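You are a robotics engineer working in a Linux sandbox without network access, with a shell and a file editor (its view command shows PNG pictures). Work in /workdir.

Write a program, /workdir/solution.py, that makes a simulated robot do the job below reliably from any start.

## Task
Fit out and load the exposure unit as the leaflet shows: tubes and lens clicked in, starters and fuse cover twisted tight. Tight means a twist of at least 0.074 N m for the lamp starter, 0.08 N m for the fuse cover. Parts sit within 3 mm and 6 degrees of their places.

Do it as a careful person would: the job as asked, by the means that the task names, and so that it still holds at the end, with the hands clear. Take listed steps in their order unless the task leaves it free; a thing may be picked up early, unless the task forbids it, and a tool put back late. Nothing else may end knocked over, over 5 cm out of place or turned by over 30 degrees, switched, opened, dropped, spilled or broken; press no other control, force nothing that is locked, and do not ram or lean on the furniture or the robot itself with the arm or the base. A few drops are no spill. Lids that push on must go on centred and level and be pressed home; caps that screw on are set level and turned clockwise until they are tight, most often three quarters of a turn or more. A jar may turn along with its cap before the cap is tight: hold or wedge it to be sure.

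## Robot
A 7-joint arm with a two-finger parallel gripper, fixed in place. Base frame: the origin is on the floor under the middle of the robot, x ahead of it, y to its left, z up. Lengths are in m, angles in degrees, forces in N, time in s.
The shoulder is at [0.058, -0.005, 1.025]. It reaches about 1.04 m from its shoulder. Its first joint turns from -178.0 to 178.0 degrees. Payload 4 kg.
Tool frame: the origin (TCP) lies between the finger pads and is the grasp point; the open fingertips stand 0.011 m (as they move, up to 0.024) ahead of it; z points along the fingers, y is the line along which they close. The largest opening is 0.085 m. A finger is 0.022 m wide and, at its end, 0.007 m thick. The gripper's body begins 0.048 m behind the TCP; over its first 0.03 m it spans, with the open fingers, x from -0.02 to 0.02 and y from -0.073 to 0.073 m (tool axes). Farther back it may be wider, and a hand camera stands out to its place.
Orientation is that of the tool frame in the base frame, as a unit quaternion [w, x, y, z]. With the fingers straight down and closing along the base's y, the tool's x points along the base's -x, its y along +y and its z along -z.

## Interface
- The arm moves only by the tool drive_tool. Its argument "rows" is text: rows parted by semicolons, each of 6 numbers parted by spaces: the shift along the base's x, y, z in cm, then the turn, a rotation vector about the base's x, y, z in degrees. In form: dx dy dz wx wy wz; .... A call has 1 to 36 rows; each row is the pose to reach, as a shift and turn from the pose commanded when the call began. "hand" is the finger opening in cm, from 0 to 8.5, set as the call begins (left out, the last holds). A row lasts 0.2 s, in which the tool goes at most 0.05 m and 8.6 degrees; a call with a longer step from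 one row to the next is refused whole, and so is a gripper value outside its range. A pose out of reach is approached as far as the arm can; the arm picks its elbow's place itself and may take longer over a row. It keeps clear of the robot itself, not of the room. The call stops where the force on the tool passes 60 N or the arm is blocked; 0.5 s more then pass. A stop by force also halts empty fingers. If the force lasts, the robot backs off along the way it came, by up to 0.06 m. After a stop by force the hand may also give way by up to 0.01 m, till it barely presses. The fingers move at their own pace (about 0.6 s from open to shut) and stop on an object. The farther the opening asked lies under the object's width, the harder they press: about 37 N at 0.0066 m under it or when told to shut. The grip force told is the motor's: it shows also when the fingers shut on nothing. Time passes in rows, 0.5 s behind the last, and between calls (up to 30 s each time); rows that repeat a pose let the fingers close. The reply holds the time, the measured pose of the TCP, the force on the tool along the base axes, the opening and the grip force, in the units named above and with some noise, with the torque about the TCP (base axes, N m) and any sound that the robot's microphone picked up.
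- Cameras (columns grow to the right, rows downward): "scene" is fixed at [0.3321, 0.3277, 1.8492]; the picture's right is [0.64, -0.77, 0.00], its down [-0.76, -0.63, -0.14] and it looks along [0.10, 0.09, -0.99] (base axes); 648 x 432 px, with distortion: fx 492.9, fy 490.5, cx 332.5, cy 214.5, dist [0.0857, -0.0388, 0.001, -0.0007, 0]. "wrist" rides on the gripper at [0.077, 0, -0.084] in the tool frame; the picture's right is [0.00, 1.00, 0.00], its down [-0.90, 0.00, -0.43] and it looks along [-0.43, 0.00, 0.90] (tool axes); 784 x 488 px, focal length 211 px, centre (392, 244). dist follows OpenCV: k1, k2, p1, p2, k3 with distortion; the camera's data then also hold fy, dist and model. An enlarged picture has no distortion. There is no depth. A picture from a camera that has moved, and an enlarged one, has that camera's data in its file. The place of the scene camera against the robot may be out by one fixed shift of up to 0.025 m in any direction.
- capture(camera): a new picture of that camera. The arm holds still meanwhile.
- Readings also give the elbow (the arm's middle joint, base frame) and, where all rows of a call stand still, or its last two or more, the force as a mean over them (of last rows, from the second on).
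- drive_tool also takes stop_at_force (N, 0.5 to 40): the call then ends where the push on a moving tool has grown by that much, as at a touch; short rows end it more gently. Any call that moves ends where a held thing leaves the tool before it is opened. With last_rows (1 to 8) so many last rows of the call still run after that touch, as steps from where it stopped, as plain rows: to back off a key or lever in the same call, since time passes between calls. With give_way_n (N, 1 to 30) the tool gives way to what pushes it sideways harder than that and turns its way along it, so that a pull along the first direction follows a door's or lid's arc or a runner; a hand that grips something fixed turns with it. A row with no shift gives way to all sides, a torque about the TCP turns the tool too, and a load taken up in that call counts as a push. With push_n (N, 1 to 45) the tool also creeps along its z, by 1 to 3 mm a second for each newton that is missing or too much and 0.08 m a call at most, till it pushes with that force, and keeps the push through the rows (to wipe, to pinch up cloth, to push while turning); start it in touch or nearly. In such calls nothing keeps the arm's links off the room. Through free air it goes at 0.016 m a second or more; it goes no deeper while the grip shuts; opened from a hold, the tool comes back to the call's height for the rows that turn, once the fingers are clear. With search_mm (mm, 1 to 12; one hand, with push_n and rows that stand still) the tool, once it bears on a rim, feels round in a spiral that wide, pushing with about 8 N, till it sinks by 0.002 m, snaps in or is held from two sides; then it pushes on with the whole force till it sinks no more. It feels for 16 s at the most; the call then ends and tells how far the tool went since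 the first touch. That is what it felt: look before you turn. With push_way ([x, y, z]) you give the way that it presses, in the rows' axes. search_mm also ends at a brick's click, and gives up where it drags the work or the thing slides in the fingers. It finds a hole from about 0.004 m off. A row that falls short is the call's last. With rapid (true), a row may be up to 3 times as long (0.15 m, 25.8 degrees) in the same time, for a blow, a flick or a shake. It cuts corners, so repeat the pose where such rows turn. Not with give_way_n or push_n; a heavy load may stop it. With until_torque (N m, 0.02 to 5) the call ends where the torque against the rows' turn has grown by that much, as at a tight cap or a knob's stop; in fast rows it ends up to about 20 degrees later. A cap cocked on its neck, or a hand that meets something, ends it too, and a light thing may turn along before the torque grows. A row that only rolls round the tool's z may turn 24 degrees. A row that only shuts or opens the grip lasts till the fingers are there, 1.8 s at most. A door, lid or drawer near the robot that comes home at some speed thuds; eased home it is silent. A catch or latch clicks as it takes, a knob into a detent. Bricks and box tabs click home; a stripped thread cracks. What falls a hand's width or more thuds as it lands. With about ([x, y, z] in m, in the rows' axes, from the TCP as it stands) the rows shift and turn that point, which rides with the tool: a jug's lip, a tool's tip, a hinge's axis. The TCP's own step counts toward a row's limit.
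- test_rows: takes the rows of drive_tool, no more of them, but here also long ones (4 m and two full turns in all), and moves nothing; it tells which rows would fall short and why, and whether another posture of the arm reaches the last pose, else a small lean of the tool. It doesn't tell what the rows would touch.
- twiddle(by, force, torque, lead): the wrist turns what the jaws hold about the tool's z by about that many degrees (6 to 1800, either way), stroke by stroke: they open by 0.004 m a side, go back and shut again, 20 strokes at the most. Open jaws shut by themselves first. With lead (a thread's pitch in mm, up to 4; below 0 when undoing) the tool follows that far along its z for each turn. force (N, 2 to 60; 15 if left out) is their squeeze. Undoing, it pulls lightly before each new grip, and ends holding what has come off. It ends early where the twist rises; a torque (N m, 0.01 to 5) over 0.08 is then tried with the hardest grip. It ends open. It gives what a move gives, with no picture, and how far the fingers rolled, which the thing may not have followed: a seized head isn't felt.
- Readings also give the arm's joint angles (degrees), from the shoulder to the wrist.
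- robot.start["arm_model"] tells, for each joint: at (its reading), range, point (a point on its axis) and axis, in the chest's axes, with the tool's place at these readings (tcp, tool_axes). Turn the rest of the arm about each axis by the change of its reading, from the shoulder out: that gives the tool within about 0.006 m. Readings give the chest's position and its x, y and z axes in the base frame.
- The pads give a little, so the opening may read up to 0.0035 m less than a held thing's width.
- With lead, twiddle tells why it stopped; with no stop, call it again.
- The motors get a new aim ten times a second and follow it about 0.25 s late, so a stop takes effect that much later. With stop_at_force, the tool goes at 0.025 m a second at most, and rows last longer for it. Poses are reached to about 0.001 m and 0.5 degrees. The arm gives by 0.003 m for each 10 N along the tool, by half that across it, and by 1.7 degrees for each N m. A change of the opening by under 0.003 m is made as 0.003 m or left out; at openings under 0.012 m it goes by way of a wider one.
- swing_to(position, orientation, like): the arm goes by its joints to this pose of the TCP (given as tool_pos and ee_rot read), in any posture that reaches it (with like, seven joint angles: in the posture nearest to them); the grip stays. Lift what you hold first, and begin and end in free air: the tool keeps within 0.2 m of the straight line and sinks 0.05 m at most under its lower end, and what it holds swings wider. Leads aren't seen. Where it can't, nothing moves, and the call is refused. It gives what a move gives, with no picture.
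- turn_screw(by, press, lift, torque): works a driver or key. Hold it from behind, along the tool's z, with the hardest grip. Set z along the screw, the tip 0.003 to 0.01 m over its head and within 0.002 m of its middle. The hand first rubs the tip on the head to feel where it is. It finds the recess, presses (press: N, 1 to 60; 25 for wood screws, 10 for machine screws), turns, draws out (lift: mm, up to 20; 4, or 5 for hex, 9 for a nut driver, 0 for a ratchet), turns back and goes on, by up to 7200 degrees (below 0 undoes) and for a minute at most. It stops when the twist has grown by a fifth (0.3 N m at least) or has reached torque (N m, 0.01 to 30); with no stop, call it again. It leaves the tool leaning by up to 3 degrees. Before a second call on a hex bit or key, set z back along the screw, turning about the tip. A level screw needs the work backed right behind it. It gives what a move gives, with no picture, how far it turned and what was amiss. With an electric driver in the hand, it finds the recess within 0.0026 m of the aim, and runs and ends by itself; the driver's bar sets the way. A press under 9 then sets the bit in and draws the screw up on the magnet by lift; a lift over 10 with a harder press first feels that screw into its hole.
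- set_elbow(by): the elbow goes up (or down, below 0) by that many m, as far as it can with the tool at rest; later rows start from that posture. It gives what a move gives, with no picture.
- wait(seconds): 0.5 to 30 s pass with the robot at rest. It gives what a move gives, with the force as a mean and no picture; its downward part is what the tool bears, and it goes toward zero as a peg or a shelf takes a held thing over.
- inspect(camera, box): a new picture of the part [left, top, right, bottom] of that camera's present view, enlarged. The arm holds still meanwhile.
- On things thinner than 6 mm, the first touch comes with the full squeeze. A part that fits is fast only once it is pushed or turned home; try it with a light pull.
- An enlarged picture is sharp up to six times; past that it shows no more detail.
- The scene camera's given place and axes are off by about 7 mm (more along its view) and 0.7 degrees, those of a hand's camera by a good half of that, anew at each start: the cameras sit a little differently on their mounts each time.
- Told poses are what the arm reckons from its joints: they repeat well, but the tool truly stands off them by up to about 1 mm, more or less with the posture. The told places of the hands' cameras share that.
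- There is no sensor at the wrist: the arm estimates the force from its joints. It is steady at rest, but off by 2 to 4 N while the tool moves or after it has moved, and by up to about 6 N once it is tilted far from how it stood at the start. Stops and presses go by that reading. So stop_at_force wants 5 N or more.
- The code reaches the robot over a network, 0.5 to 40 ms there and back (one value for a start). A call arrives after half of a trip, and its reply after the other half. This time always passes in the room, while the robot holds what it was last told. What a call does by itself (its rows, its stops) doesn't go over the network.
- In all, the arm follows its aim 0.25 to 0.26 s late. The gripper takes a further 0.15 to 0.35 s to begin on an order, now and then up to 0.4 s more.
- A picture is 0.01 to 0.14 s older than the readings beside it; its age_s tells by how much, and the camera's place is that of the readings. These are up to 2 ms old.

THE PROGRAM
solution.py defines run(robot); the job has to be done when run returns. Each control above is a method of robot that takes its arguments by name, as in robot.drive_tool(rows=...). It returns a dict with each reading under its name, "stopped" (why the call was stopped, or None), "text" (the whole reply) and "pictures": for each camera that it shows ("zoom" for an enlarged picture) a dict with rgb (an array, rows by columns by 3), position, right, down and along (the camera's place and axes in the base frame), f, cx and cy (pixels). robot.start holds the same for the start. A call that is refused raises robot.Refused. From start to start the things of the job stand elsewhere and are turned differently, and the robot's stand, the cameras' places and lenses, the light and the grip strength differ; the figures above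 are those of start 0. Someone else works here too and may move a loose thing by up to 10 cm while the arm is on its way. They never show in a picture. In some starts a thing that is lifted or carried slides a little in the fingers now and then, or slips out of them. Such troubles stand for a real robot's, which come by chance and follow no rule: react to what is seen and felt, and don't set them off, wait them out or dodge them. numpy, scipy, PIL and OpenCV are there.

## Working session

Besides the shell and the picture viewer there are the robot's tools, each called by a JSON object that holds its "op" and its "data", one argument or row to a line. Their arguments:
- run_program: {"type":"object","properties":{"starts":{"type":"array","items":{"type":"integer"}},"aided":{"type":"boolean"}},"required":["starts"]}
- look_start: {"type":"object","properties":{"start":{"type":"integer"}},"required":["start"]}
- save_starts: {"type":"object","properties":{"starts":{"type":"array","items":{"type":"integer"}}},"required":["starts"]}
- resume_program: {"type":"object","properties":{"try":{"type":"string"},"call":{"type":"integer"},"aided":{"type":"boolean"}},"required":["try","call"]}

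Start 0 reads:
t: 0.0
tool_pos: [0.5418, 0.0403, 1.0102]
ee_rot: [0.0, 0.0, 1.0, 0.0]
wrist_force: [0.0, 0.0, 0.0]
wrist_torque: [0.0, 0.0, 0.0]
gripper_width: 0.085
gripper_force: 0.0
joint angles: [-25.5, 34.9, -53.4, 79.0, 27.8, 79.7, 152.3]
elbow: [0.27, -0.1089, 1.373]
chest position: [0.0001, -0.0002, 1.0248]
chest axes: [[1.0, 0.0, 0.0], [0.0, 1.0, 0.0], [0.0, 0.0, 1.0]]
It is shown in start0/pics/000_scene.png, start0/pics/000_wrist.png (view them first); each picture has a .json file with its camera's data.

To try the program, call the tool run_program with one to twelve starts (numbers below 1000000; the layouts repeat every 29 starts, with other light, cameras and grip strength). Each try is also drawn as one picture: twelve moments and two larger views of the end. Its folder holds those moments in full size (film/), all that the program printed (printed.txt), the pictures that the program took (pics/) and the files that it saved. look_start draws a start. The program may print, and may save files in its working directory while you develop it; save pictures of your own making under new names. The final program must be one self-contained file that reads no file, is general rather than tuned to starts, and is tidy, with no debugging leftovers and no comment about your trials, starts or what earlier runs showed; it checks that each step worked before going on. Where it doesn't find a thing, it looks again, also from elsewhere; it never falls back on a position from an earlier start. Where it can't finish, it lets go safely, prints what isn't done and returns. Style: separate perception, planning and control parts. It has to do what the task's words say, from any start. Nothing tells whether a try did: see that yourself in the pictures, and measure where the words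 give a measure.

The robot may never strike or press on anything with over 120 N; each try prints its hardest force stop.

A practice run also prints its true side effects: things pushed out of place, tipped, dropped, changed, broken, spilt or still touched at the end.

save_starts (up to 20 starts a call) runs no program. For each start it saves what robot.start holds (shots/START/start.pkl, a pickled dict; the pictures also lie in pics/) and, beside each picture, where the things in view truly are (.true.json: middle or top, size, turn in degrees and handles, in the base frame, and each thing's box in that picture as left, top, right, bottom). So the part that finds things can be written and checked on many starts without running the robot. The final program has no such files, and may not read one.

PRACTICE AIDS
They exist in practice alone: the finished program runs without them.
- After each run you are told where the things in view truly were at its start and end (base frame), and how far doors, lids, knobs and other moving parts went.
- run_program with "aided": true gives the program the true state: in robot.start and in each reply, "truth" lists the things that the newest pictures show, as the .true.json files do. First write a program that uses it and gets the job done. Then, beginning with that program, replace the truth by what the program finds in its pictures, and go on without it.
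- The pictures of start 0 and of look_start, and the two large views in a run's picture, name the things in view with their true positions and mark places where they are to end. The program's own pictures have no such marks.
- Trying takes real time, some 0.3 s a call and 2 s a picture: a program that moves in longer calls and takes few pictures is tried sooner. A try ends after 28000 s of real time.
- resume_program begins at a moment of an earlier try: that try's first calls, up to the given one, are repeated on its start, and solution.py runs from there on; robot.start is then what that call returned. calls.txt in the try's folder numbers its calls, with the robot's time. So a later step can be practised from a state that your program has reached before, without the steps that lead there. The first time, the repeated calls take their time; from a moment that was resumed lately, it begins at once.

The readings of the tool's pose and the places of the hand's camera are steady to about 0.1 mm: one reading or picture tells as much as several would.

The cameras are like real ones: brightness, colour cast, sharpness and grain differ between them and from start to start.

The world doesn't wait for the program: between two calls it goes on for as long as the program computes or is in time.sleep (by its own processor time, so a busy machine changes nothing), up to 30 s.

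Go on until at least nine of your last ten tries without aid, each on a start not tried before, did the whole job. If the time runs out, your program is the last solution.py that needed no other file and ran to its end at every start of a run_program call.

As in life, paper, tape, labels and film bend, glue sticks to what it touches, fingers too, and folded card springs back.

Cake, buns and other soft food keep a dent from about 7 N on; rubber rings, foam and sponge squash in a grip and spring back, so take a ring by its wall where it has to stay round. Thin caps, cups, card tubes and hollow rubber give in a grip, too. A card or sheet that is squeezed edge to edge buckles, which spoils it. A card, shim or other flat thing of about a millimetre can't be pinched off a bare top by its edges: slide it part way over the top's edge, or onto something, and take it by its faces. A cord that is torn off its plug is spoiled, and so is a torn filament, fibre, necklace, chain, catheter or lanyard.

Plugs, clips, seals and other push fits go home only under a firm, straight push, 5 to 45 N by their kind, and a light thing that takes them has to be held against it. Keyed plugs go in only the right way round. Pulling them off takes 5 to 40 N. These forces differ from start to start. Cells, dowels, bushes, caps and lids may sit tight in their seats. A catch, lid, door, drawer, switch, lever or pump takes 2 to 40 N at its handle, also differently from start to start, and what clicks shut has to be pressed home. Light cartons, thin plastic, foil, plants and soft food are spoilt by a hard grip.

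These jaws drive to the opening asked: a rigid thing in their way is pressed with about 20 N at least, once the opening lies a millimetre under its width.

```bash
cd /workdir; ls -laR . | head -50; cat start0/pics/*.json; nproc; free -g; python3 -c "import sys,cv2,scipy,numpy;print(sys.version,cv2.__version__,scipy.__version__,numpy.__version__)"
```

```text
.:
total 16
drwxr-xr-x  4 agent agent 4096 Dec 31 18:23 .
drwxr-xr-x 22 root  root  4096 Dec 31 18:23 ..
drwxr-xr-x  2 agent agent 4096 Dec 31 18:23 pics
drwxr-xr-x  3 agent agent 4096 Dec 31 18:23 start0

./pics:
total 8
drwxr-xr-x 2 agent agent 4096 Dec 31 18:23 .
drwxr-xr-x 4 agent agent 4096 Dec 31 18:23 ..

./start0:
total 12
drwxr-xr-x 3 agent agent 4096 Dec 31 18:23 .
drwxr-xr-x 4 agent agent 4096 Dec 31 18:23 ..
drwxr-xr-x 2 agent agent 4096 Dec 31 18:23 pics

./start0/pics:
total 908
drwxr-xr-x 2 agent agent   4096 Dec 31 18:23 .
drwxr-xr-x 3 agent agent   4096 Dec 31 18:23 ..
-rw-r--r-- 1 agent agent    275 Jan  1  1970 000_scene.json
-rw-r--r-- 1 agent agent 369393 Jan  1  1970 000_scene.png
-rw-r--r-- 1 agent agent    192 Jan  1  1970 000_wrist.json
-rw-r--r-- 1 agent agent 539275 Jan  1  1970 000_wrist.png
{"position": [0.3321, 0.3277, 1.8492], "right": [0.6361, -0.7716, 0.0], "down": [-0.7645, -0.6302, -0.1352], "along": [0.1043, 0.086, -0.9908], "f": 492.9, "cx": 332.5, "cy": 214.5, "fy": 490.5, "dist": [0.0857, -0.0388, 0.001, -0.0007, 0], "model": "radial", "age_s": 0.087}{"position": [0.4652, 0.0402, 1.094], "right": [0.002, 1.0, 0.0004], "down": [0.9023, -0.0019, 0.431], "along": [0.431, -0.0005, -0.9023], "f": 211.2, "cx": 392.0, "cy": 244.0, "age_s": 0.041}2
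               total        used        free      shared  buff/cache   available
Mem:               3           0           3           0           0           3
Swap:              0           0           0
3.13.15 (main, Aug  5 2026, 12:25:43) [GCC 15.3.0] 4.12.0 1.16.1 2.3.5
```

View /workdir/start0/pics/000_scene.png

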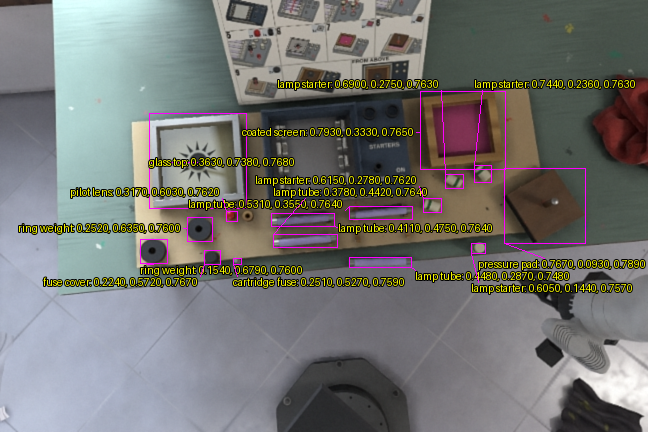

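View /workdir/start0/pics/000_wrist.png

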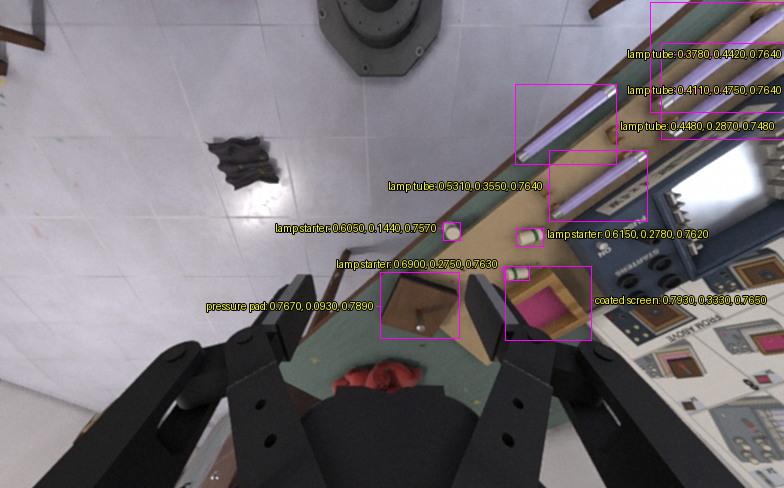

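{"op": "save_starts", "data": {
  "starts": [0,1,2,3,4,5,6,7,8,9,10,11,12,13,14,15,16,17,18,19]
}}

```text
shots/0: start.pkl, pics/000_scene.true.json, pics/000_wrist.true.json
shots/1: start.pkl, pics/000_scene.true.json, pics/000_wrist.true.json
shots/2: start.pkl, pics/000_scene.true.json, pics/000_wrist.true.json
shots/3: start.pkl, pics/000_scene.true.json, pics/000_wrist.true.json
shots/4: start.pkl, pics/000_scene.true.json, pics/000_wrist.true.json
shots/5: start.pkl, pics/000_scene.true.json, pics/000_wrist.true.json
shots/6: start.pkl, pics/000_scene.true.json, pics/000_wrist.true.json
shots/7: start.pkl, pics/000_scene.true.json, pics/000_wrist.true.json
shots/8: start.pkl, pics/000_scene.true.json, pics/000_wrist.true.json
shots/9: start.pkl, pics/000_scene.true.json, pics/000_wrist.true.json
shots/10: start.pkl, pics/000_scene.true.json, pics/000_wrist.true.json
shots/11: start.pkl, pics/000_scene.true.json, pics/000_wrist.true.json
shots/12: start.pkl, pics/000_scene.true.json, pics/000_wrist.true.json
shots/13: start.pkl, pics/000_scene.true.json, pics/000_wrist.true.json
shots/14: start.pkl, pics/000_scene.true.json, pics/000_wrist.true.json
shots/15: start.pkl, pics/000_scene.true.json, pics/000_wrist.true.json
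shots/16: start.pkl, pics/000_scene.true.json, pics/000_wrist.true.json
shots/17: start.pkl, pics/000_scene.true.json, pics/000_wrist.true.json
shots/18: start.pkl, pics/000_scene.true.json, pics/000_wrist.true.json
shots/19: start.pkl, pics/000_scene.true.json, pics/000_wrist.true.json
```

{"op": "look_start", "data": {
  "start": 1
}}

```text
t: 0.0
tool_pos: [0.4696, 0.2739, 1.0604]
ee_rot: [0.0, 0.0, 1.0, 0.0]
wrist_force: [0.0, 0.0, 0.0]
wrist_torque: [0.0, 0.0, 0.0]
gripper_width: 0.0851
gripper_force: 0.1
joint angles: [22.9, 26.6, -18.1, 70.6, 8.0, 84.0, 140.0]
elbow: [0.2339, 0.067, 1.402]
chest position: [-0.0001, -0.0, 1.025]
chest axes: [[1.0, 0.0, 0.0], [0.0, 1.0, 0.0], [0.0, 0.0, 1.0]]
pictures: runs/002_start1/pics/000_scene.png, runs/002_start1/pics/000_wrist.png
```

```bash
cd /workdir; ls -R shots/0 runs; cat shots/0/pics/000_scene.true.json; echo; python3 -c "
import pickle
d=pickle.load(open('shots/0/start.pkl','rb'))
for k,v in d.items():
    if k=='pictures':
        for c,p in v.items(): print(c,{a:(b if a!='rgb' else b.shape) for a,b in p.items()})
    else: print(k,':',v)
"
```

```text
runs:
002_start1

runs/002_start1:
pics

runs/002_start1/pics:
000_scene.json
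000_scene.png
000_wrist.json
000_wrist.png

shots/0:
pics
start.pkl

shots/0/pics:
000_scene.json
000_scene.png
000_scene.true.json
000_wrist.json
000_wrist.png
000_wrist.true.json
{"time_s": 0.0, "things": [{"name": "ring weight", "centre": [0.252, 0.635, 0.76], "size": [0.052, 0.052, 0.016], "yaw": 35.0, "tilt": 0, "foot_top_z": [0.752, 0.768], "box": [187, 217, 212, 241]}, {"name": "ring weight", "centre": [0.154, 0.679, 0.76], "size": [0.052, 0.052, 0.016], "yaw": -150.0, "tilt": 0, "foot_top_z": [0.752, 0.768], "box": [140, 239, 167, 263]}, {"name": "cartridge fuse", "centre": [0.251, 0.527, 0.759], "size": [0.01, 0.01, 0.038], "yaw": 53.0, "tilt": 0, "foot_top_z": [0.74, 0.778], "box": [233, 258, 241, 264]}, {"name": "glass top", "centre": [0.363, 0.738, 0.768], "size": [0.194, 0.194, 0.017], "yaw": -45.0, "tilt": 0, "foot_top_z": [0.76, 0.777], "box": [149, 113, 246, 208]}, {"name": "coated screen", "centre": [0.793, 0.333, 0.765], "size": [0.16, 0.16, 0.026], "yaw": -45.0, "tilt": 0, "foot_top_z": [0.752, 0.778], "box": [420, 91, 505, 169]}, {"name": "pressure pad", "centre": [0.767, 0.093, 0.789], "size": [0.118, 0.118, 0.074], "yaw": 159.0, "tilt": 0, "foot_top_z": [0.752, 0.826], "box": [504, 168, 585, 243]}, {"name": "lamp tube", "centre": [0.411, 0.475, 0.764], "size": [0.136, 0.016, 0.016], "yaw": -45.0, "tilt": 4, "foot_top_z": [0.755, 0.773], "box": [271, 213, 334, 226]}, {"name": "lamp tube", "centre": [0.531, 0.355, 0.764], "size": [0.136, 0.016, 0.016], "yaw": -45.0, "tilt": 4, "foot_top_z": [0.755, 0.773], "box": [349, 206, 412, 219]}, {"name": "lamp tube", "centre": [0.378, 0.442, 0.764], "size": [0.136, 0.016, 0.016], "yaw": -45.0, "tilt": 4, "foot_top_z": [0.755, 0.773], "box": [273, 234, 337, 247]}, {"name": "lamp tube", "centre": [0.448, 0.287, 0.748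], "size": [0.136, 0.016, 0.016], "yaw": -49.0, "tilt": 116, "foot_top_z": [0.737, 0.759], "box": [349, 257, 411, 267]}, {"name": "lamp starter", "centre": [0.615, 0.278, 0.762], "size": [0.021, 0.021, 0.034], "yaw": 21.0, "tilt": 90, "foot_top_z": [0.75, 0.775], "box": [423, 198, 441, 212]}, {"name": "lamp starter", "centre": [0.744, 0.236, 0.763], "size": [0.021, 0.021, 0.034], "yaw": -11.0, "tilt": 90, "foot_top_z": [0.749, 0.777], "box": [474, 165, 491, 182]}, {"name": "lamp starter", "centre": [0.69, 0.275, 0.763], "size": [0.021, 0.021, 0.034], "yaw": 11.0, "tilt": 90, "foot_top_z": [0.75, 0.775], "box": [445, 174, 463, 188]}, {"name": "lamp starter", "centre": [0.605, 0.144, 0.757], "size": [0.021, 0.021, 0.034], "yaw": -136.0, "tilt": 0, "foot_top_z": [0.74, 0.774], "box": [471, 243, 485, 253]}, {"name": "fuse cover", "centre": [0.224, 0.572, 0.767], "size": [0.028, 0.028, 0.03], "yaw": 50.0, "tilt": 0, "foot_top_z": [0.752, 0.782], "box": [204, 250, 220, 264]}, {"name": "pilot lens", "centre": [0.317, 0.603, 0.762], "size": [0.021, 0.021, 0.02], "yaw": 173.0, "tilt": 0, "foot_top_z": [0.752, 0.772], "box": [226, 211, 237, 221]}]}
stopped : None
text : t: 0.0
tool_pos: [0.5418, 0.0403, 1.0102]
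ee_rot: [0.0, 0.0, 1.0, 0.0]
wrist_force: [0.0, 0.0, 0.0]
wrist_torque: [0.0, 0.0, 0.0]
gripper_width: 0.085
gripper_force: 0.0
joint angles: [-25.5, 34.9, -53.4, 79.0, 27.8, 79.7, 152.3]
elbow: [0.27, -0.1089, 1.373]
chest position: [0.0001, -0.0002, 1.0248]
chest axes: [[1.0, 0.0, 0.0], [0.0, 1.0, 0.0], [0.0, 0.0, 1.0]]
t : 0.0
tool_pos : [0.5418, 0.0403, 1.0102]
ee_rot : [0.0, 0.0, 1.0, 0.0]
wrist_force : [0.0, 0.0, 0.0]
wrist_torque : [0.0, 0.0, 0.0]
gripper_width : 0.085
gripper_force : 0.0
joint angles : [-25.5, 34.9, -53.4, 79.0, 27.8, 79.7, 152.3]
elbow : [0.27, -0.1089, 1.373]
chest position : [0.0001, -0.0002, 1.0248]
chest axes : [[1.0, 0.0, 0.0], [0.0, 1.0, 0.0], [0.0, 0.0, 1.0]]
scene {'position': array([0.3321, 0.3277, 1.8492]), 'right': array([ 0.6361, -0.7716,  0.    ]), 'down': array([-0.7645, -0.6302, -0.1352]), 'along': array([ 0.1043,  0.086 , -0.9908]), 'f': 492.9, 'cx': 332.5, 'cy': 214.5, 'fy': 490.5, 'dist': array([ 0.0857, -0.0388,  0.001 , -0.0007,  0.    ]), 'model': 'radial', 'age_s': 0.087, 'rgb': (432, 648, 3)}
wrist {'position': array([0.4652, 0.0402, 1.094 ]), 'right': array([2.e-03, 1.e+00, 4.e-04]), 'down': array([ 0.9023, -0.0019,  0.431 ]), 'along': array([ 4.310e-01, -5.000e-04, -9.023e-01]), 'f': 211.2, 'cx': 392.0, 'cy': 244.0, 'age_s': 0.041, 'rgb': (488, 784, 3)}
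arm_model : {'at': [-25.47, 34.93, -53.35, 78.97, 27.85, 79.69, 152.26], 'range': [[-175.0, 175.0], [-126.0, 126.0], [-175.0, 175.0], [2.0, 145.0], [-175.0, 175.0], [-117.0, 117.0], [-175.0, 175.0]], 'point': [[0.06, 0.0, -0.1284], [0.0577, -0.0049, 0.0], [0.1637, -0.0624, 0.1725], [0.2703, -0.109, 0.3479], [0.4497, -0.0084, 0.3136], [0.5419, 0.0402, 0.2947], [0.5419, 0.0403, 0.1272]], 'axis': [[0.0, 0.0, 1.0], [0.43, 0.9028, 0.0], [-0.517, 0.2462, -0.8198], [-0.3372, 0.8217, 0.4594], [-0.8712, -0.4574, 0.1786], [-0.4649, 0.8854, -0.0002], [-0.0004, 0.0001, 1.0]], 'slides': [False, False, False, False, False, False, False], 'tcp': [0.542, 0.0403, -0.0148], 'tool_axes': [[-1.0, 0.0007, -0.0004], [0.0007, 1.0, -0.0001], [0.0004, -0.0001, -1.0]]}
```

View /workdir/runs/002_start1/pics/000_scene.png

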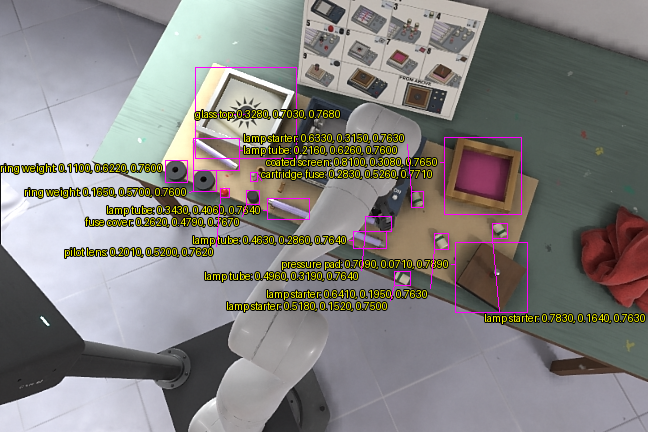

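{"op": "save_starts", "data": {
  "starts": [20,21,22,23,24,25,26,27,28,29,30,31,32,33,34,35,36,37,38,39]
}}

```text
shots/20: start.pkl, pics/000_scene.true.json, pics/000_wrist.true.json
shots/21: start.pkl, pics/000_scene.true.json, pics/000_wrist.true.json
shots/22: start.pkl, pics/000_scene.true.json, pics/000_wrist.true.json
shots/23: start.pkl, pics/000_scene.true.json, pics/000_wrist.true.json
shots/24: start.pkl, pics/000_scene.true.json, pics/000_wrist.true.json
shots/25: start.pkl, pics/000_scene.true.json, pics/000_wrist.true.json
shots/26: start.pkl, pics/000_scene.true.json, pics/000_wrist.true.json
shots/27: start.pkl, pics/000_scene.true.json, pics/000_wrist.true.json
shots/28: start.pkl, pics/000_scene.true.json, pics/000_wrist.true.json
shots/29: start.pkl, pics/000_scene.true.json, pics/000_wrist.true.json
shots/30: start.pkl, pics/000_scene.true.json, pics/000_wrist.true.json
shots/31: start.pkl, pics/000_scene.true.json, pics/000_wrist.true.json
shots/32: start.pkl, pics/000_scene.true.json, pics/000_wrist.true.json
shots/33: start.pkl, pics/000_scene.true.json, pics/000_wrist.true.json
shots/34: start.pkl, pics/000_scene.true.json, pics/000_wrist.true.json
shots/35: start.pkl, pics/000_scene.true.json, pics/000_wrist.true.json
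shots/36: start.pkl, pics/000_scene.true.json, pics/000_wrist.true.json
shots/37: start.pkl, pics/000_scene.true.json, pics/000_wrist.true.json
shots/38: start.pkl, pics/000_scene.true.json, pics/000_wrist.true.json
shots/39: start.pkl, pics/000_scene.true.json, pics/000_wrist.true.json
```

```bash
cd /workdir; mkdir -p tmp; cat > tmp/sheet.py <<'E'
import pickle,cv2,numpy as np
ims=[]
for s in range(12):
    d=pickle.load(open(f'shots/{s}/start.pkl','rb'))
    im=d['pictures']['scene']['rgb'][:,:,::-1].copy()
    cv2.putText(im,str(s),(5,25),0,0.8,(0,255,255),2)
    ims.append(cv2.resize(im,(648,432)))
cv2.imwrite('tmp/sheet.png',np.vstack([np.hstack(ims[i*3:i*3+3]) for i in range(4)]))
for s in range(30):
    d=pickle.load(open(f'shots/{s}/start.pkl','rb'))
    p=d['pictures']['scene'];w=d['pictures']['wrist']
    print(s,p['position'],p['along'].round(2),p['f'],p['rgb'].shape,w['f'],w['rgb'].shape,d['tool_pos'],d['ee_rot'],d['chest position'])
E
python3 tmp/sheet.py
```

```text
0 [0.3321 0.3277 1.8492] [ 0.1   0.09 -0.99] 492.9 (432, 648, 3) 211.2 (488, 784, 3) [0.5418, 0.0403, 1.0102] [0.0, 0.0, 1.0, 0.0] [0.0001, -0.0002, 1.0248]
1 [ 0.2779 -0.0166  2.1424] [ 0.12  0.27 -0.95] 577.2 (432, 648, 3) 211.2 (488, 784, 3) [0.4696, 0.2739, 1.0604] [0.0, 0.0, 1.0, 0.0] [-0.0001, -0.0, 1.025]
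2 [ 0.4141 -0.0628  1.825 ] [ 0.01  0.33 -0.94] 420.4 (432, 648, 3) 211.2 (488, 784, 3) [0.2501, 0.386, 1.0348] [0.0, 0.0, 1.0, 0.0] [-0.0001, 0.0, 1.0247]
3 [ 0.5486 -0.8099  1.5512] [-0.06  0.85 -0.52] 577.2 (432, 648, 3) 211.2 (488, 784, 3) [-0.0237, 0.4221, 1.0338] [0.0, 0.001, 1.0, 0.0] [0.0001, -0.0, 1.0248]
4 [0.1325 0.4315 1.8537] [ 0.29 -0.08 -0.95] 358.6 (432, 648, 3) 211.2 (488, 784, 3) [0.4123, 0.1125, 1.1038] [0.001, 0.0, 1.0, 0.001] [0.0002, -0.0, 1.0249]
5 [0.1269 0.271  1.8004] [ 0.27  0.12 -0.96] 432.0 (432, 648, 3) 211.2 (488, 784, 3) [-0.0042, 0.4279, 1.0914] [0.0, 0.0, 1.0, 0.0] [-0.0, -0.0, 1.0249]
6 [0.338  0.2352 1.8704] [ 0.15  0.09 -0.98] 472.7 (432, 648, 3) 211.2 (488, 784, 3) [0.4214, 0.0471, 1.0657] [0.0, 0.0, 1.0, 0.0] [0.0, 0.0, 1.0248]
7 [0.2756 0.1634 1.8621] [ 0.14  0.1  -0.99] 495.4 (432, 648, 3) 211.2 (488, 784, 3) [0.4112, 0.1237, 1.0151] [0.001, 0.001, 1.0, 0.0] [0.0001, -0.0, 1.0248]
8 [ 0.3768 -0.1098  1.8566] [ 0.05  0.34 -0.94] 507.6 (432, 648, 3) 211.2 (488, 784, 3) [0.051, 0.4159, 1.0229] [0.0, 0.0, 1.0, 0.0] [-0.0003, 0.0001, 1.0249]
9 [0.2958 0.0552 1.8317] [ 0.11 -0.11 -0.99] 379.8 (432, 648, 3) 211.2 (488, 784, 3) [0.2955, -0.3837, 1.0545] [0.0, -0.001, 1.0, 0.0] [-0.0001, 0.0001, 1.0247]
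10 [0.2368 0.1499 1.8372] [ 0.16  0.02 -0.99] 404.4 (432, 648, 3) 211.2 (488, 784, 3) [0.4602, -0.0, 1.0226] [0.001, 0.001, 1.0, 0.001] [-0.0001, -0.0001, 1.0247]
11 [ 0.1705 -0.0773  2.1272] [ 0.23  0.28 -0.93] 577.2 (432, 648, 3) 211.2 (488, 784, 3) [0.4491, 0.0969, 1.0439] [0.0, 0.001, 1.0, 0.0] [-0.0, -0.0001, 1.0247]
12 [ 0.1612 -0.079   2.1838] [ 0.09 -0.25 -0.96] 577.2 (432, 648, 3) 211.2 (488, 784, 3) [0.2485, -0.3867, 1.0073] [0.0, -0.001, 1.0, 0.001] [-0.0, -0.0001, 1.0248]
13 [0.3664 0.2341 1.8768] [ 0.12  0.05 -0.99] 444.6 (432, 648, 3) 211.2 (488, 784, 3) [0.3804, 0.196, 1.0765] [0.001, -0.001, 1.0, 0.0] [0.0001, 0.0001, 1.0247]
14 [0.0534 0.0762 1.7817] [ 0.26  0.24 -0.93] 547.3 (432, 648, 3) 211.2 (488, 784, 3) [0.4548, 0.0664, 1.0307] [0.0, 0.0, 1.0, 0.0] [0.0, 0.0001, 1.0245]
15 [0.223  0.1244 1.9069] [ 0.09  0.2  -0.98] 481.5 (432, 648, 3) 211.2 (488, 784, 3) [0.0447, 0.3737, 1.0675] [0.0, 0.001, 1.0, -0.001] [0.0001, -0.0001, 1.0249]
16 [ 0.4607 -0.0828  1.8191] [-0.08  0.34 -0.94] 396.2 (432, 648, 3) 211.2 (488, 784, 3) [0.1307, 0.3532, 1.1099] [0.0, 0.0, 1.0, 0.0] [-0.0001, -0.0, 1.0247]
17 [ 0.37   -0.1051  1.8594] [ 0.19  0.07 -0.98] 507.9 (432, 648, 3) 211.2 (488, 784, 3) [0.4555, -0.0634, 1.1102] [0.0, 0.0, 1.0, 0.0] [-0.0, 0.0, 1.0249]
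18 [0.2272 0.2651 1.8405] [ 0.21 -0.01 -0.98] 400.6 (432, 648, 3) 211.2 (488, 784, 3) [0.4926, -0.0052, 1.0367] [0.0, 0.0, 1.0, 0.0] [-0.0001, 0.0, 1.0249]
19 [0.198  0.2474 1.8858] [ 0.12  0.14 -0.98] 496.1 (432, 648, 3) 211.2 (488, 784, 3) [-0.0487, 0.4197, 1.0867] [0.0, 0.0, 1.0, 0.0] [0.0, -0.0, 1.0248]
20 [0.3339 0.2    1.8728] [ 0.07  0.15 -0.99] 488.5 (432, 648, 3) 211.2 (488, 784, 3) [-0.023, 0.4382, 1.0473] [0.0, 0.0, 1.0, 0.0] [0.0001, -0.0, 1.0248]
21 [ 0.2909 -0.0243  1.8222] [ 0.24  0.02 -0.97] 520.2 (432, 648, 3) 211.2 (488, 784, 3) [0.3929, 0.2676, 1.0752] [0.0, 0.0, 1.0, 0.0] [-0.0, 0.0001, 1.0248]
22 [0.0978 0.1389 2.1551] [ 0.28 -0.14 -0.95] 565.5 (432, 648, 3) 211.2 (488, 784, 3) [0.4895, -0.1182, 1.0888] [0.0, -0.002, 1.0, 0.001] [-0.0001, -0.0001, 1.0247]
23 [0.3151 0.0364 1.862 ] [ 0.07  0.26 -0.96] 446.9 (432, 648, 3) 211.2 (488, 784, 3) [0.1115, 0.4459, 1.0247] [0.001, 0.0, 1.0, 0.001] [-0.0001, -0.0001, 1.0247]
24 [0.0556 0.3118 1.8117] [ 0.27 -0.01 -0.96] 422.4 (432, 648, 3) 211.2 (488, 784, 3) [0.4586, 0.038, 1.0848] [0.001, 0.001, 1.0, 0.0] [0.0001, 0.0, 1.0247]
25 [-0.1648  0.3727  1.7259] [ 0.5   0.   -0.87] 500.4 (432, 648, 3) 211.2 (488, 784, 3) [0.392, 0.2396, 1.1142] [0.0, 0.0, 1.0, 0.0] [0.0001, 0.0, 1.0249]
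26 [ 0.4016 -0.0926  1.8193] [ 0.04  0.23 -0.97] 396.4 (432, 648, 3) 211.2 (488, 784, 3) [0.1992, 0.415, 1.035] [0.0, 0.0, 1.0, 0.001] [-0.0001, 0.0, 1.0248]
27 [0.4518 0.0269 1.8247] [-0.05  0.21 -0.98] 401.5 (432, 648, 3) 211.2 (488, 784, 3) [0.3206, 0.3471, 1.0575] [0.0, 0.0, 1.0, 0.0] [0.0002, -0.0001, 1.0247]
28 [0.2872 0.1977 1.8847] [ 0.12  0.14 -0.98] 534.8 (432, 648, 3) 211.2 (488, 784, 3) [0.347, 0.3015, 1.0662] [0.0, 0.0, 1.0, 0.0] [-0.0001, -0.0, 1.0249]
29 [0.3115 0.2268 1.8349] [ 0.16  0.14 -0.98] 499.6 (432, 648, 3) 211.2 (488, 784, 3) [0.0686, 0.3698, 1.0952] [0.0, 0.0, 1.0, 0.0] [-0.0001, -0.0001, 1.0249]
```

View /workdir/tmp/sheet.png

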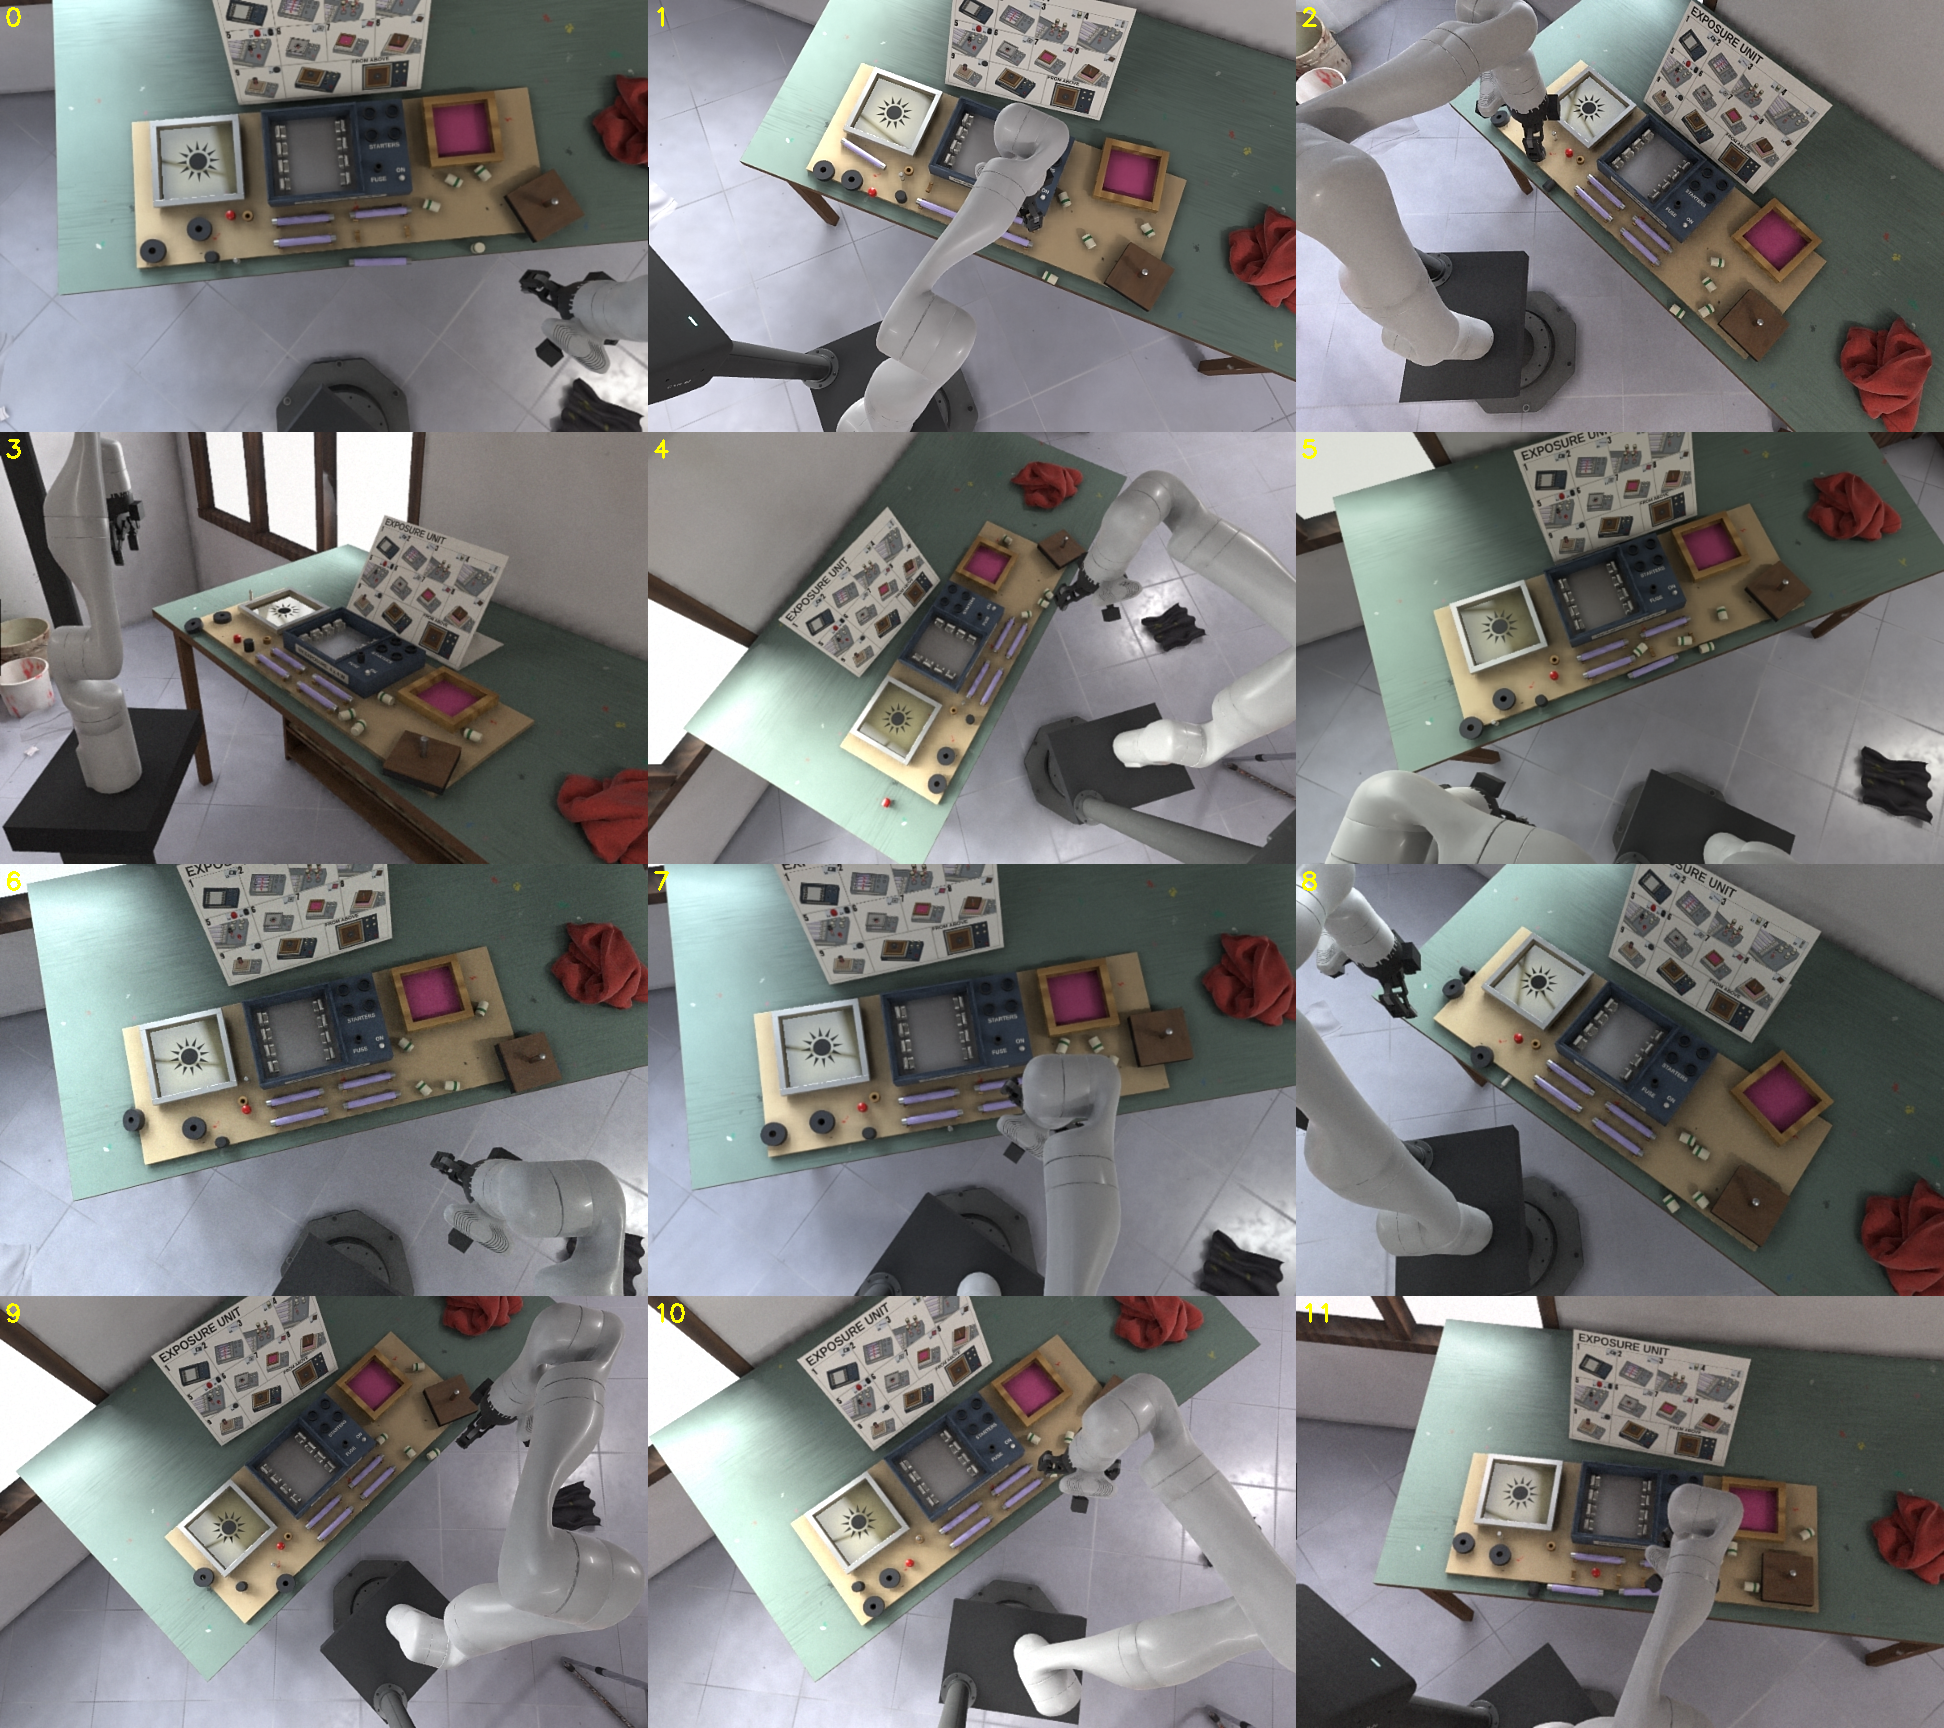

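```bash
cd /workdir; cat > tmp/tab.py <<'E'
import json,numpy as np,collections
T=collections.defaultdict(list)
for s in range(40):
    th=json.load(open(f'shots/{s}/pics/000_scene.true.json'))['things']
    for t in th:
        T[t['name']].append((s,t))
for n,l in T.items():
    print(n,len(l),collections.Counter((tuple(t['size'])) for s,t in l))
    print('  tilt/z',sorted(collections.Counter((t['tilt']//10*10,t['centre'][2]) for s,t in l).items()))
print([ (s,t['yaw'],t['centre'][:2]) for s,t in T['glass top']])
E
python3 tmp/tab.py
cat > solution.py <<'E'
import numpy as np, cv2
def run(robot):
    print(robot.start.keys())
    r=robot.inspect(camera='scene',box=[1570-1296,1325-1296,1755-1296,1470-1296])
    print(r['text'])
    r=robot.inspect(camera='scene',box=[274,40,366,101])
    r=robot.inspect(camera='scene',box=[360,50,460,117])
    r=robot.inspect(camera='scene',box=[270,90,370,157])
    r=robot.inspect(camera='scene',box=[350,100,460,173])
E
```

```text
ring weight 80 Counter({(0.052, 0.052, 0.016): 80})
  tilt/z [((0, 0.76), 56), ((10, 0.756), 4), ((20, 0.756), 7), ((20, 0.757), 6), ((20, 0.758), 6), ((20, 0.759), 1)]
cartridge fuse 40 Counter({(0.01, 0.01, 0.038): 40})
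  tilt/z [((0, 0.759), 7), ((0, 0.771), 30), ((90, 0.745), 3)]
glass top 40 Counter({(0.194, 0.194, 0.017): 40})
  tilt/z [((0, 0.768), 40)]
coated screen 40 Counter({(0.16, 0.16, 0.026): 40})
  tilt/z [((0, 0.765), 40)]
pressure pad 40 Counter({(0.118, 0.118, 0.074): 40})
  tilt/z [((0, 0.787), 2), ((0, 0.788), 3), ((0, 0.789), 33), ((10, 0.788), 2)]
lamp tube 160 Counter({(0.136, 0.016, 0.016): 160})
  tilt/z [((0, 0.748), 3), ((0, 0.76), 3), ((0, 0.764), 152), ((110, 0.748), 2)]
lamp starter 160 Counter({(0.021, 0.021, 0.034): 160})
  tilt/z [((0, 0.757), 2), ((0, 0.769), 7), ((50, 0.757), 2), ((60, 0.757), 1), ((80, 0.763), 3), ((90, 0.75), 12), ((90, 0.751), 4), ((90, 0.762), 23), ((90, 0.763), 106)]
fuse cover 40 Counter({(0.028, 0.028, 0.03): 40})
  tilt/z [((0, 0.767), 35), ((80, 0.753), 3), ((90, 0.754), 2)]
pilot lens 40 Counter({(0.021, 0.021, 0.02): 40})
  tilt/z [((0, 0.762), 36), ((90, 0.75), 3), ((100, 0.75), 1)]
[(0, -45.0, [0.363, 0.738]), (1, -45.0, [0.328, 0.703]), (2, -45.0, [0.328, 0.632]), (3, -45.0, [0.293, 0.668]), (4, -45.0, [0.328, 0.632]), (5, -45.0, [0.328, 0.703]), (6, -45.0, [0.363, 0.668]), (7, -45.0, [0.293, 0.597]), (8, -45.0, [0.257, 0.561]), (9, -90.0, [0.579, 0.165]), (10, -45.0, [0.328, 0.491]), (11, -45.0, [0.328, 0.561]), (12, -135.0, [0.597, -0.363]), (13, -45.0, [0.434, 0.597]), (14, -45.0, [0.222, 0.597]), (15, -45.0, [0.257, 0.632]), (16, -45.0, [0.257, 0.632]), (17, -90.0, [0.729, 0.315]), (18, -45.0, [0.399, 0.561]), (19, -45.0, [0.257, 0.703]), (20, -45.0, [0.328, 0.632]), (21, -90.0, [0.679, 0.315]), (22, -90.0, [0.629, 0.215]), (23, -45.0, [0.257, 0.632]), (24, -45.0, [0.293, 0.597]), (25, -45.0, [0.293, 0.668]), (26, -45.0, [0.328, 0.491]), (27, -45.0, [0.328, 0.561]), (28, -45.0, [0.293, 0.668]), (29, -45.0, [0.363, 0.738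]), (30, -45.0, [0.328, 0.703]), (31, -45.0, [0.328, 0.632]), (32, -45.0, [0.293, 0.668]), (33, -45.0, [0.328, 0.632]), (34, -45.0, [0.328, 0.703]), (35, -45.0, [0.363, 0.668]), (36, -45.0, [0.293, 0.597]), (37, -45.0, [0.257, 0.561]), (38, -90.0, [0.579, 0.165]), (39, -45.0, [0.328, 0.491])]
```

{"op": "run_program", "data": {
  "starts": [11],
  "aided": true
}}

```text
start 11: the program ran to its end; ended at 0 s after 5 calls; force stops 0; side effects: none; picture: runs/004_start11/film.png
truly, at the start (base frame, m): ring weight middle [0.195, 0.457, 0.76], turned -45.0 degrees; ring weight middle [0.144, 0.538, 0.76], turned 70.0 degrees; cartridge fuse middle [0.223, 0.492, 0.771], turned 18.0 degrees; glass top middle [0.328, 0.561, 0.768], turned -45.0 degrees; coated screen middle [0.757, 0.156, 0.765], turned -45.0 degrees; pressure pad middle [0.697, -0.027, 0.789], turned -45.0 degrees; lamp tube middle [0.376, 0.298, 0.764], turned -45.0 degrees; lamp tube middle [0.496, 0.178, 0.764], turned -45.0 degrees; lamp tube middle [0.286, 0.274, 0.748], turned -45.0 degrees; lamp tube middle [0.417, 0.159, 0.76], turned 141.0 degrees; lamp starter middle [0.595, 0.107, 0.769], turned -45.0 degrees; lamp starter middle [0.619, 0.012, 0.763], turned 44.0 degrees; lamp starter middle [0.648, 0.11, 0.763], turned 132.0 degrees; lamp starter middle [0.817, 0.026, 0.763], turned -100.0 degrees; fuse cover middle [0.209, 0.335, 0.753], turned -48.0 degrees; pilot lens middle [0.35, 0.274, 0.762], turned -164.0 degrees
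truly, at the end (base frame, m): ring weight middle [0.195, 0.457, 0.76], turned -45.0 degrees; ring weight middle [0.144, 0.538, 0.76], turned 70.0 degrees; cartridge fuse middle [0.223, 0.492, 0.771], turned 18.0 degrees; glass top middle [0.328, 0.561, 0.768], turned -45.0 degrees; coated screen middle [0.757, 0.156, 0.765], turned -45.0 degrees; pressure pad middle [0.697, -0.027, 0.789], turned -45.0 degrees; lamp tube middle [0.376, 0.298, 0.764], turned -45.0 degrees; lamp tube middle [0.496, 0.178, 0.764], turned -45.0 degrees; lamp tube middle [0.286, 0.274, 0.748], turned -45.0 degrees; lamp tube middle [0.417, 0.159, 0.76], turned 141.0 degrees; lamp starter middle [0.595, 0.107, 0.769], turned -45.0 degrees; lamp starter middle [0.619, 0.012, 0.763], turned 44.0 degrees; lamp starter middle [0.648, 0.11, 0.763], turned 132.0 degrees; lamp starter middle [0.817, 0.026, 0.763], turned -100.0 degrees; fuse cover middle [0.209, 0.335, 0.753], turned -48.0 degrees; pilot lens middle [0.35, 0.274, 0.762], turned -164.0 degrees
dict_keys(['stopped', 'text', 't', 'tool_pos', 'ee_rot', 'wrist_force', 'wrist_torque', 'gripper_width', 'gripper_force', 'joint angles', 'elbow', 'chest position', 'chest axes', 'truth', 'pictures', 'arm_model'])
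3.02 times; it has an f, cx and cy of its own
```

```bash
cd /workdir; ls -R runs/004_start11; cat runs/004_start11/calls.txt; cat runs/004_start11/pics/001*.json; python3 -c "
import cv2,glob,numpy as np
f=sorted(glob.glob('runs/004_start11/pics/*zoom.png'))
ims=[cv2.imread(x) for x in f];print([i.shape for i in ims])
ims=[cv2.resize(i,(900,600),interpolation=cv2.INTER_CUBIC) for i in ims]
cv2.imwrite('tmp/a.png',np.vstack([np.hstack(ims[1:3]),np.hstack(ims[3:5])]))
"
```

```text
runs/004_start11:
calls.txt
film
film.png
pics
printed.txt
solution.py

runs/004_start11/film:
00_0s.png
01_0s.png
02_0s.png
03_0s.png
04_0s.png
05_0s.png
06_0s.png
07_0s.png
08_0s.png
09_0s.png
10_0s.png
11_0s.png

runs/004_start11/pics:
000_scene.json
000_scene.png
000_wrist.json
000_wrist.png
001_zoom.json
001_zoom.png
002_zoom.json
002_zoom.png
003_zoom.json
003_zoom.png
004_zoom.json
004_zoom.png
005_zoom.json
005_zoom.png
1 0.0 s inspect
2 0.0 s inspect
3 0.1 s inspect
4 0.1 s inspect
5 0.1 s inspect
{"position": [0.1705, -0.0773, 2.1272], "right": [0.7773, -0.6292, 0.0], "down": [-0.5871, -0.7253, -0.3596], "along": [0.2263, 0.2795, -0.9331], "f": 1743.6, "cx": 221.7, "cy": 558.7, "age_s": 0.023}[(436, 648, 3), (436, 648, 3), (436, 648, 3), (436, 648, 3), (436, 648, 3)]
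```

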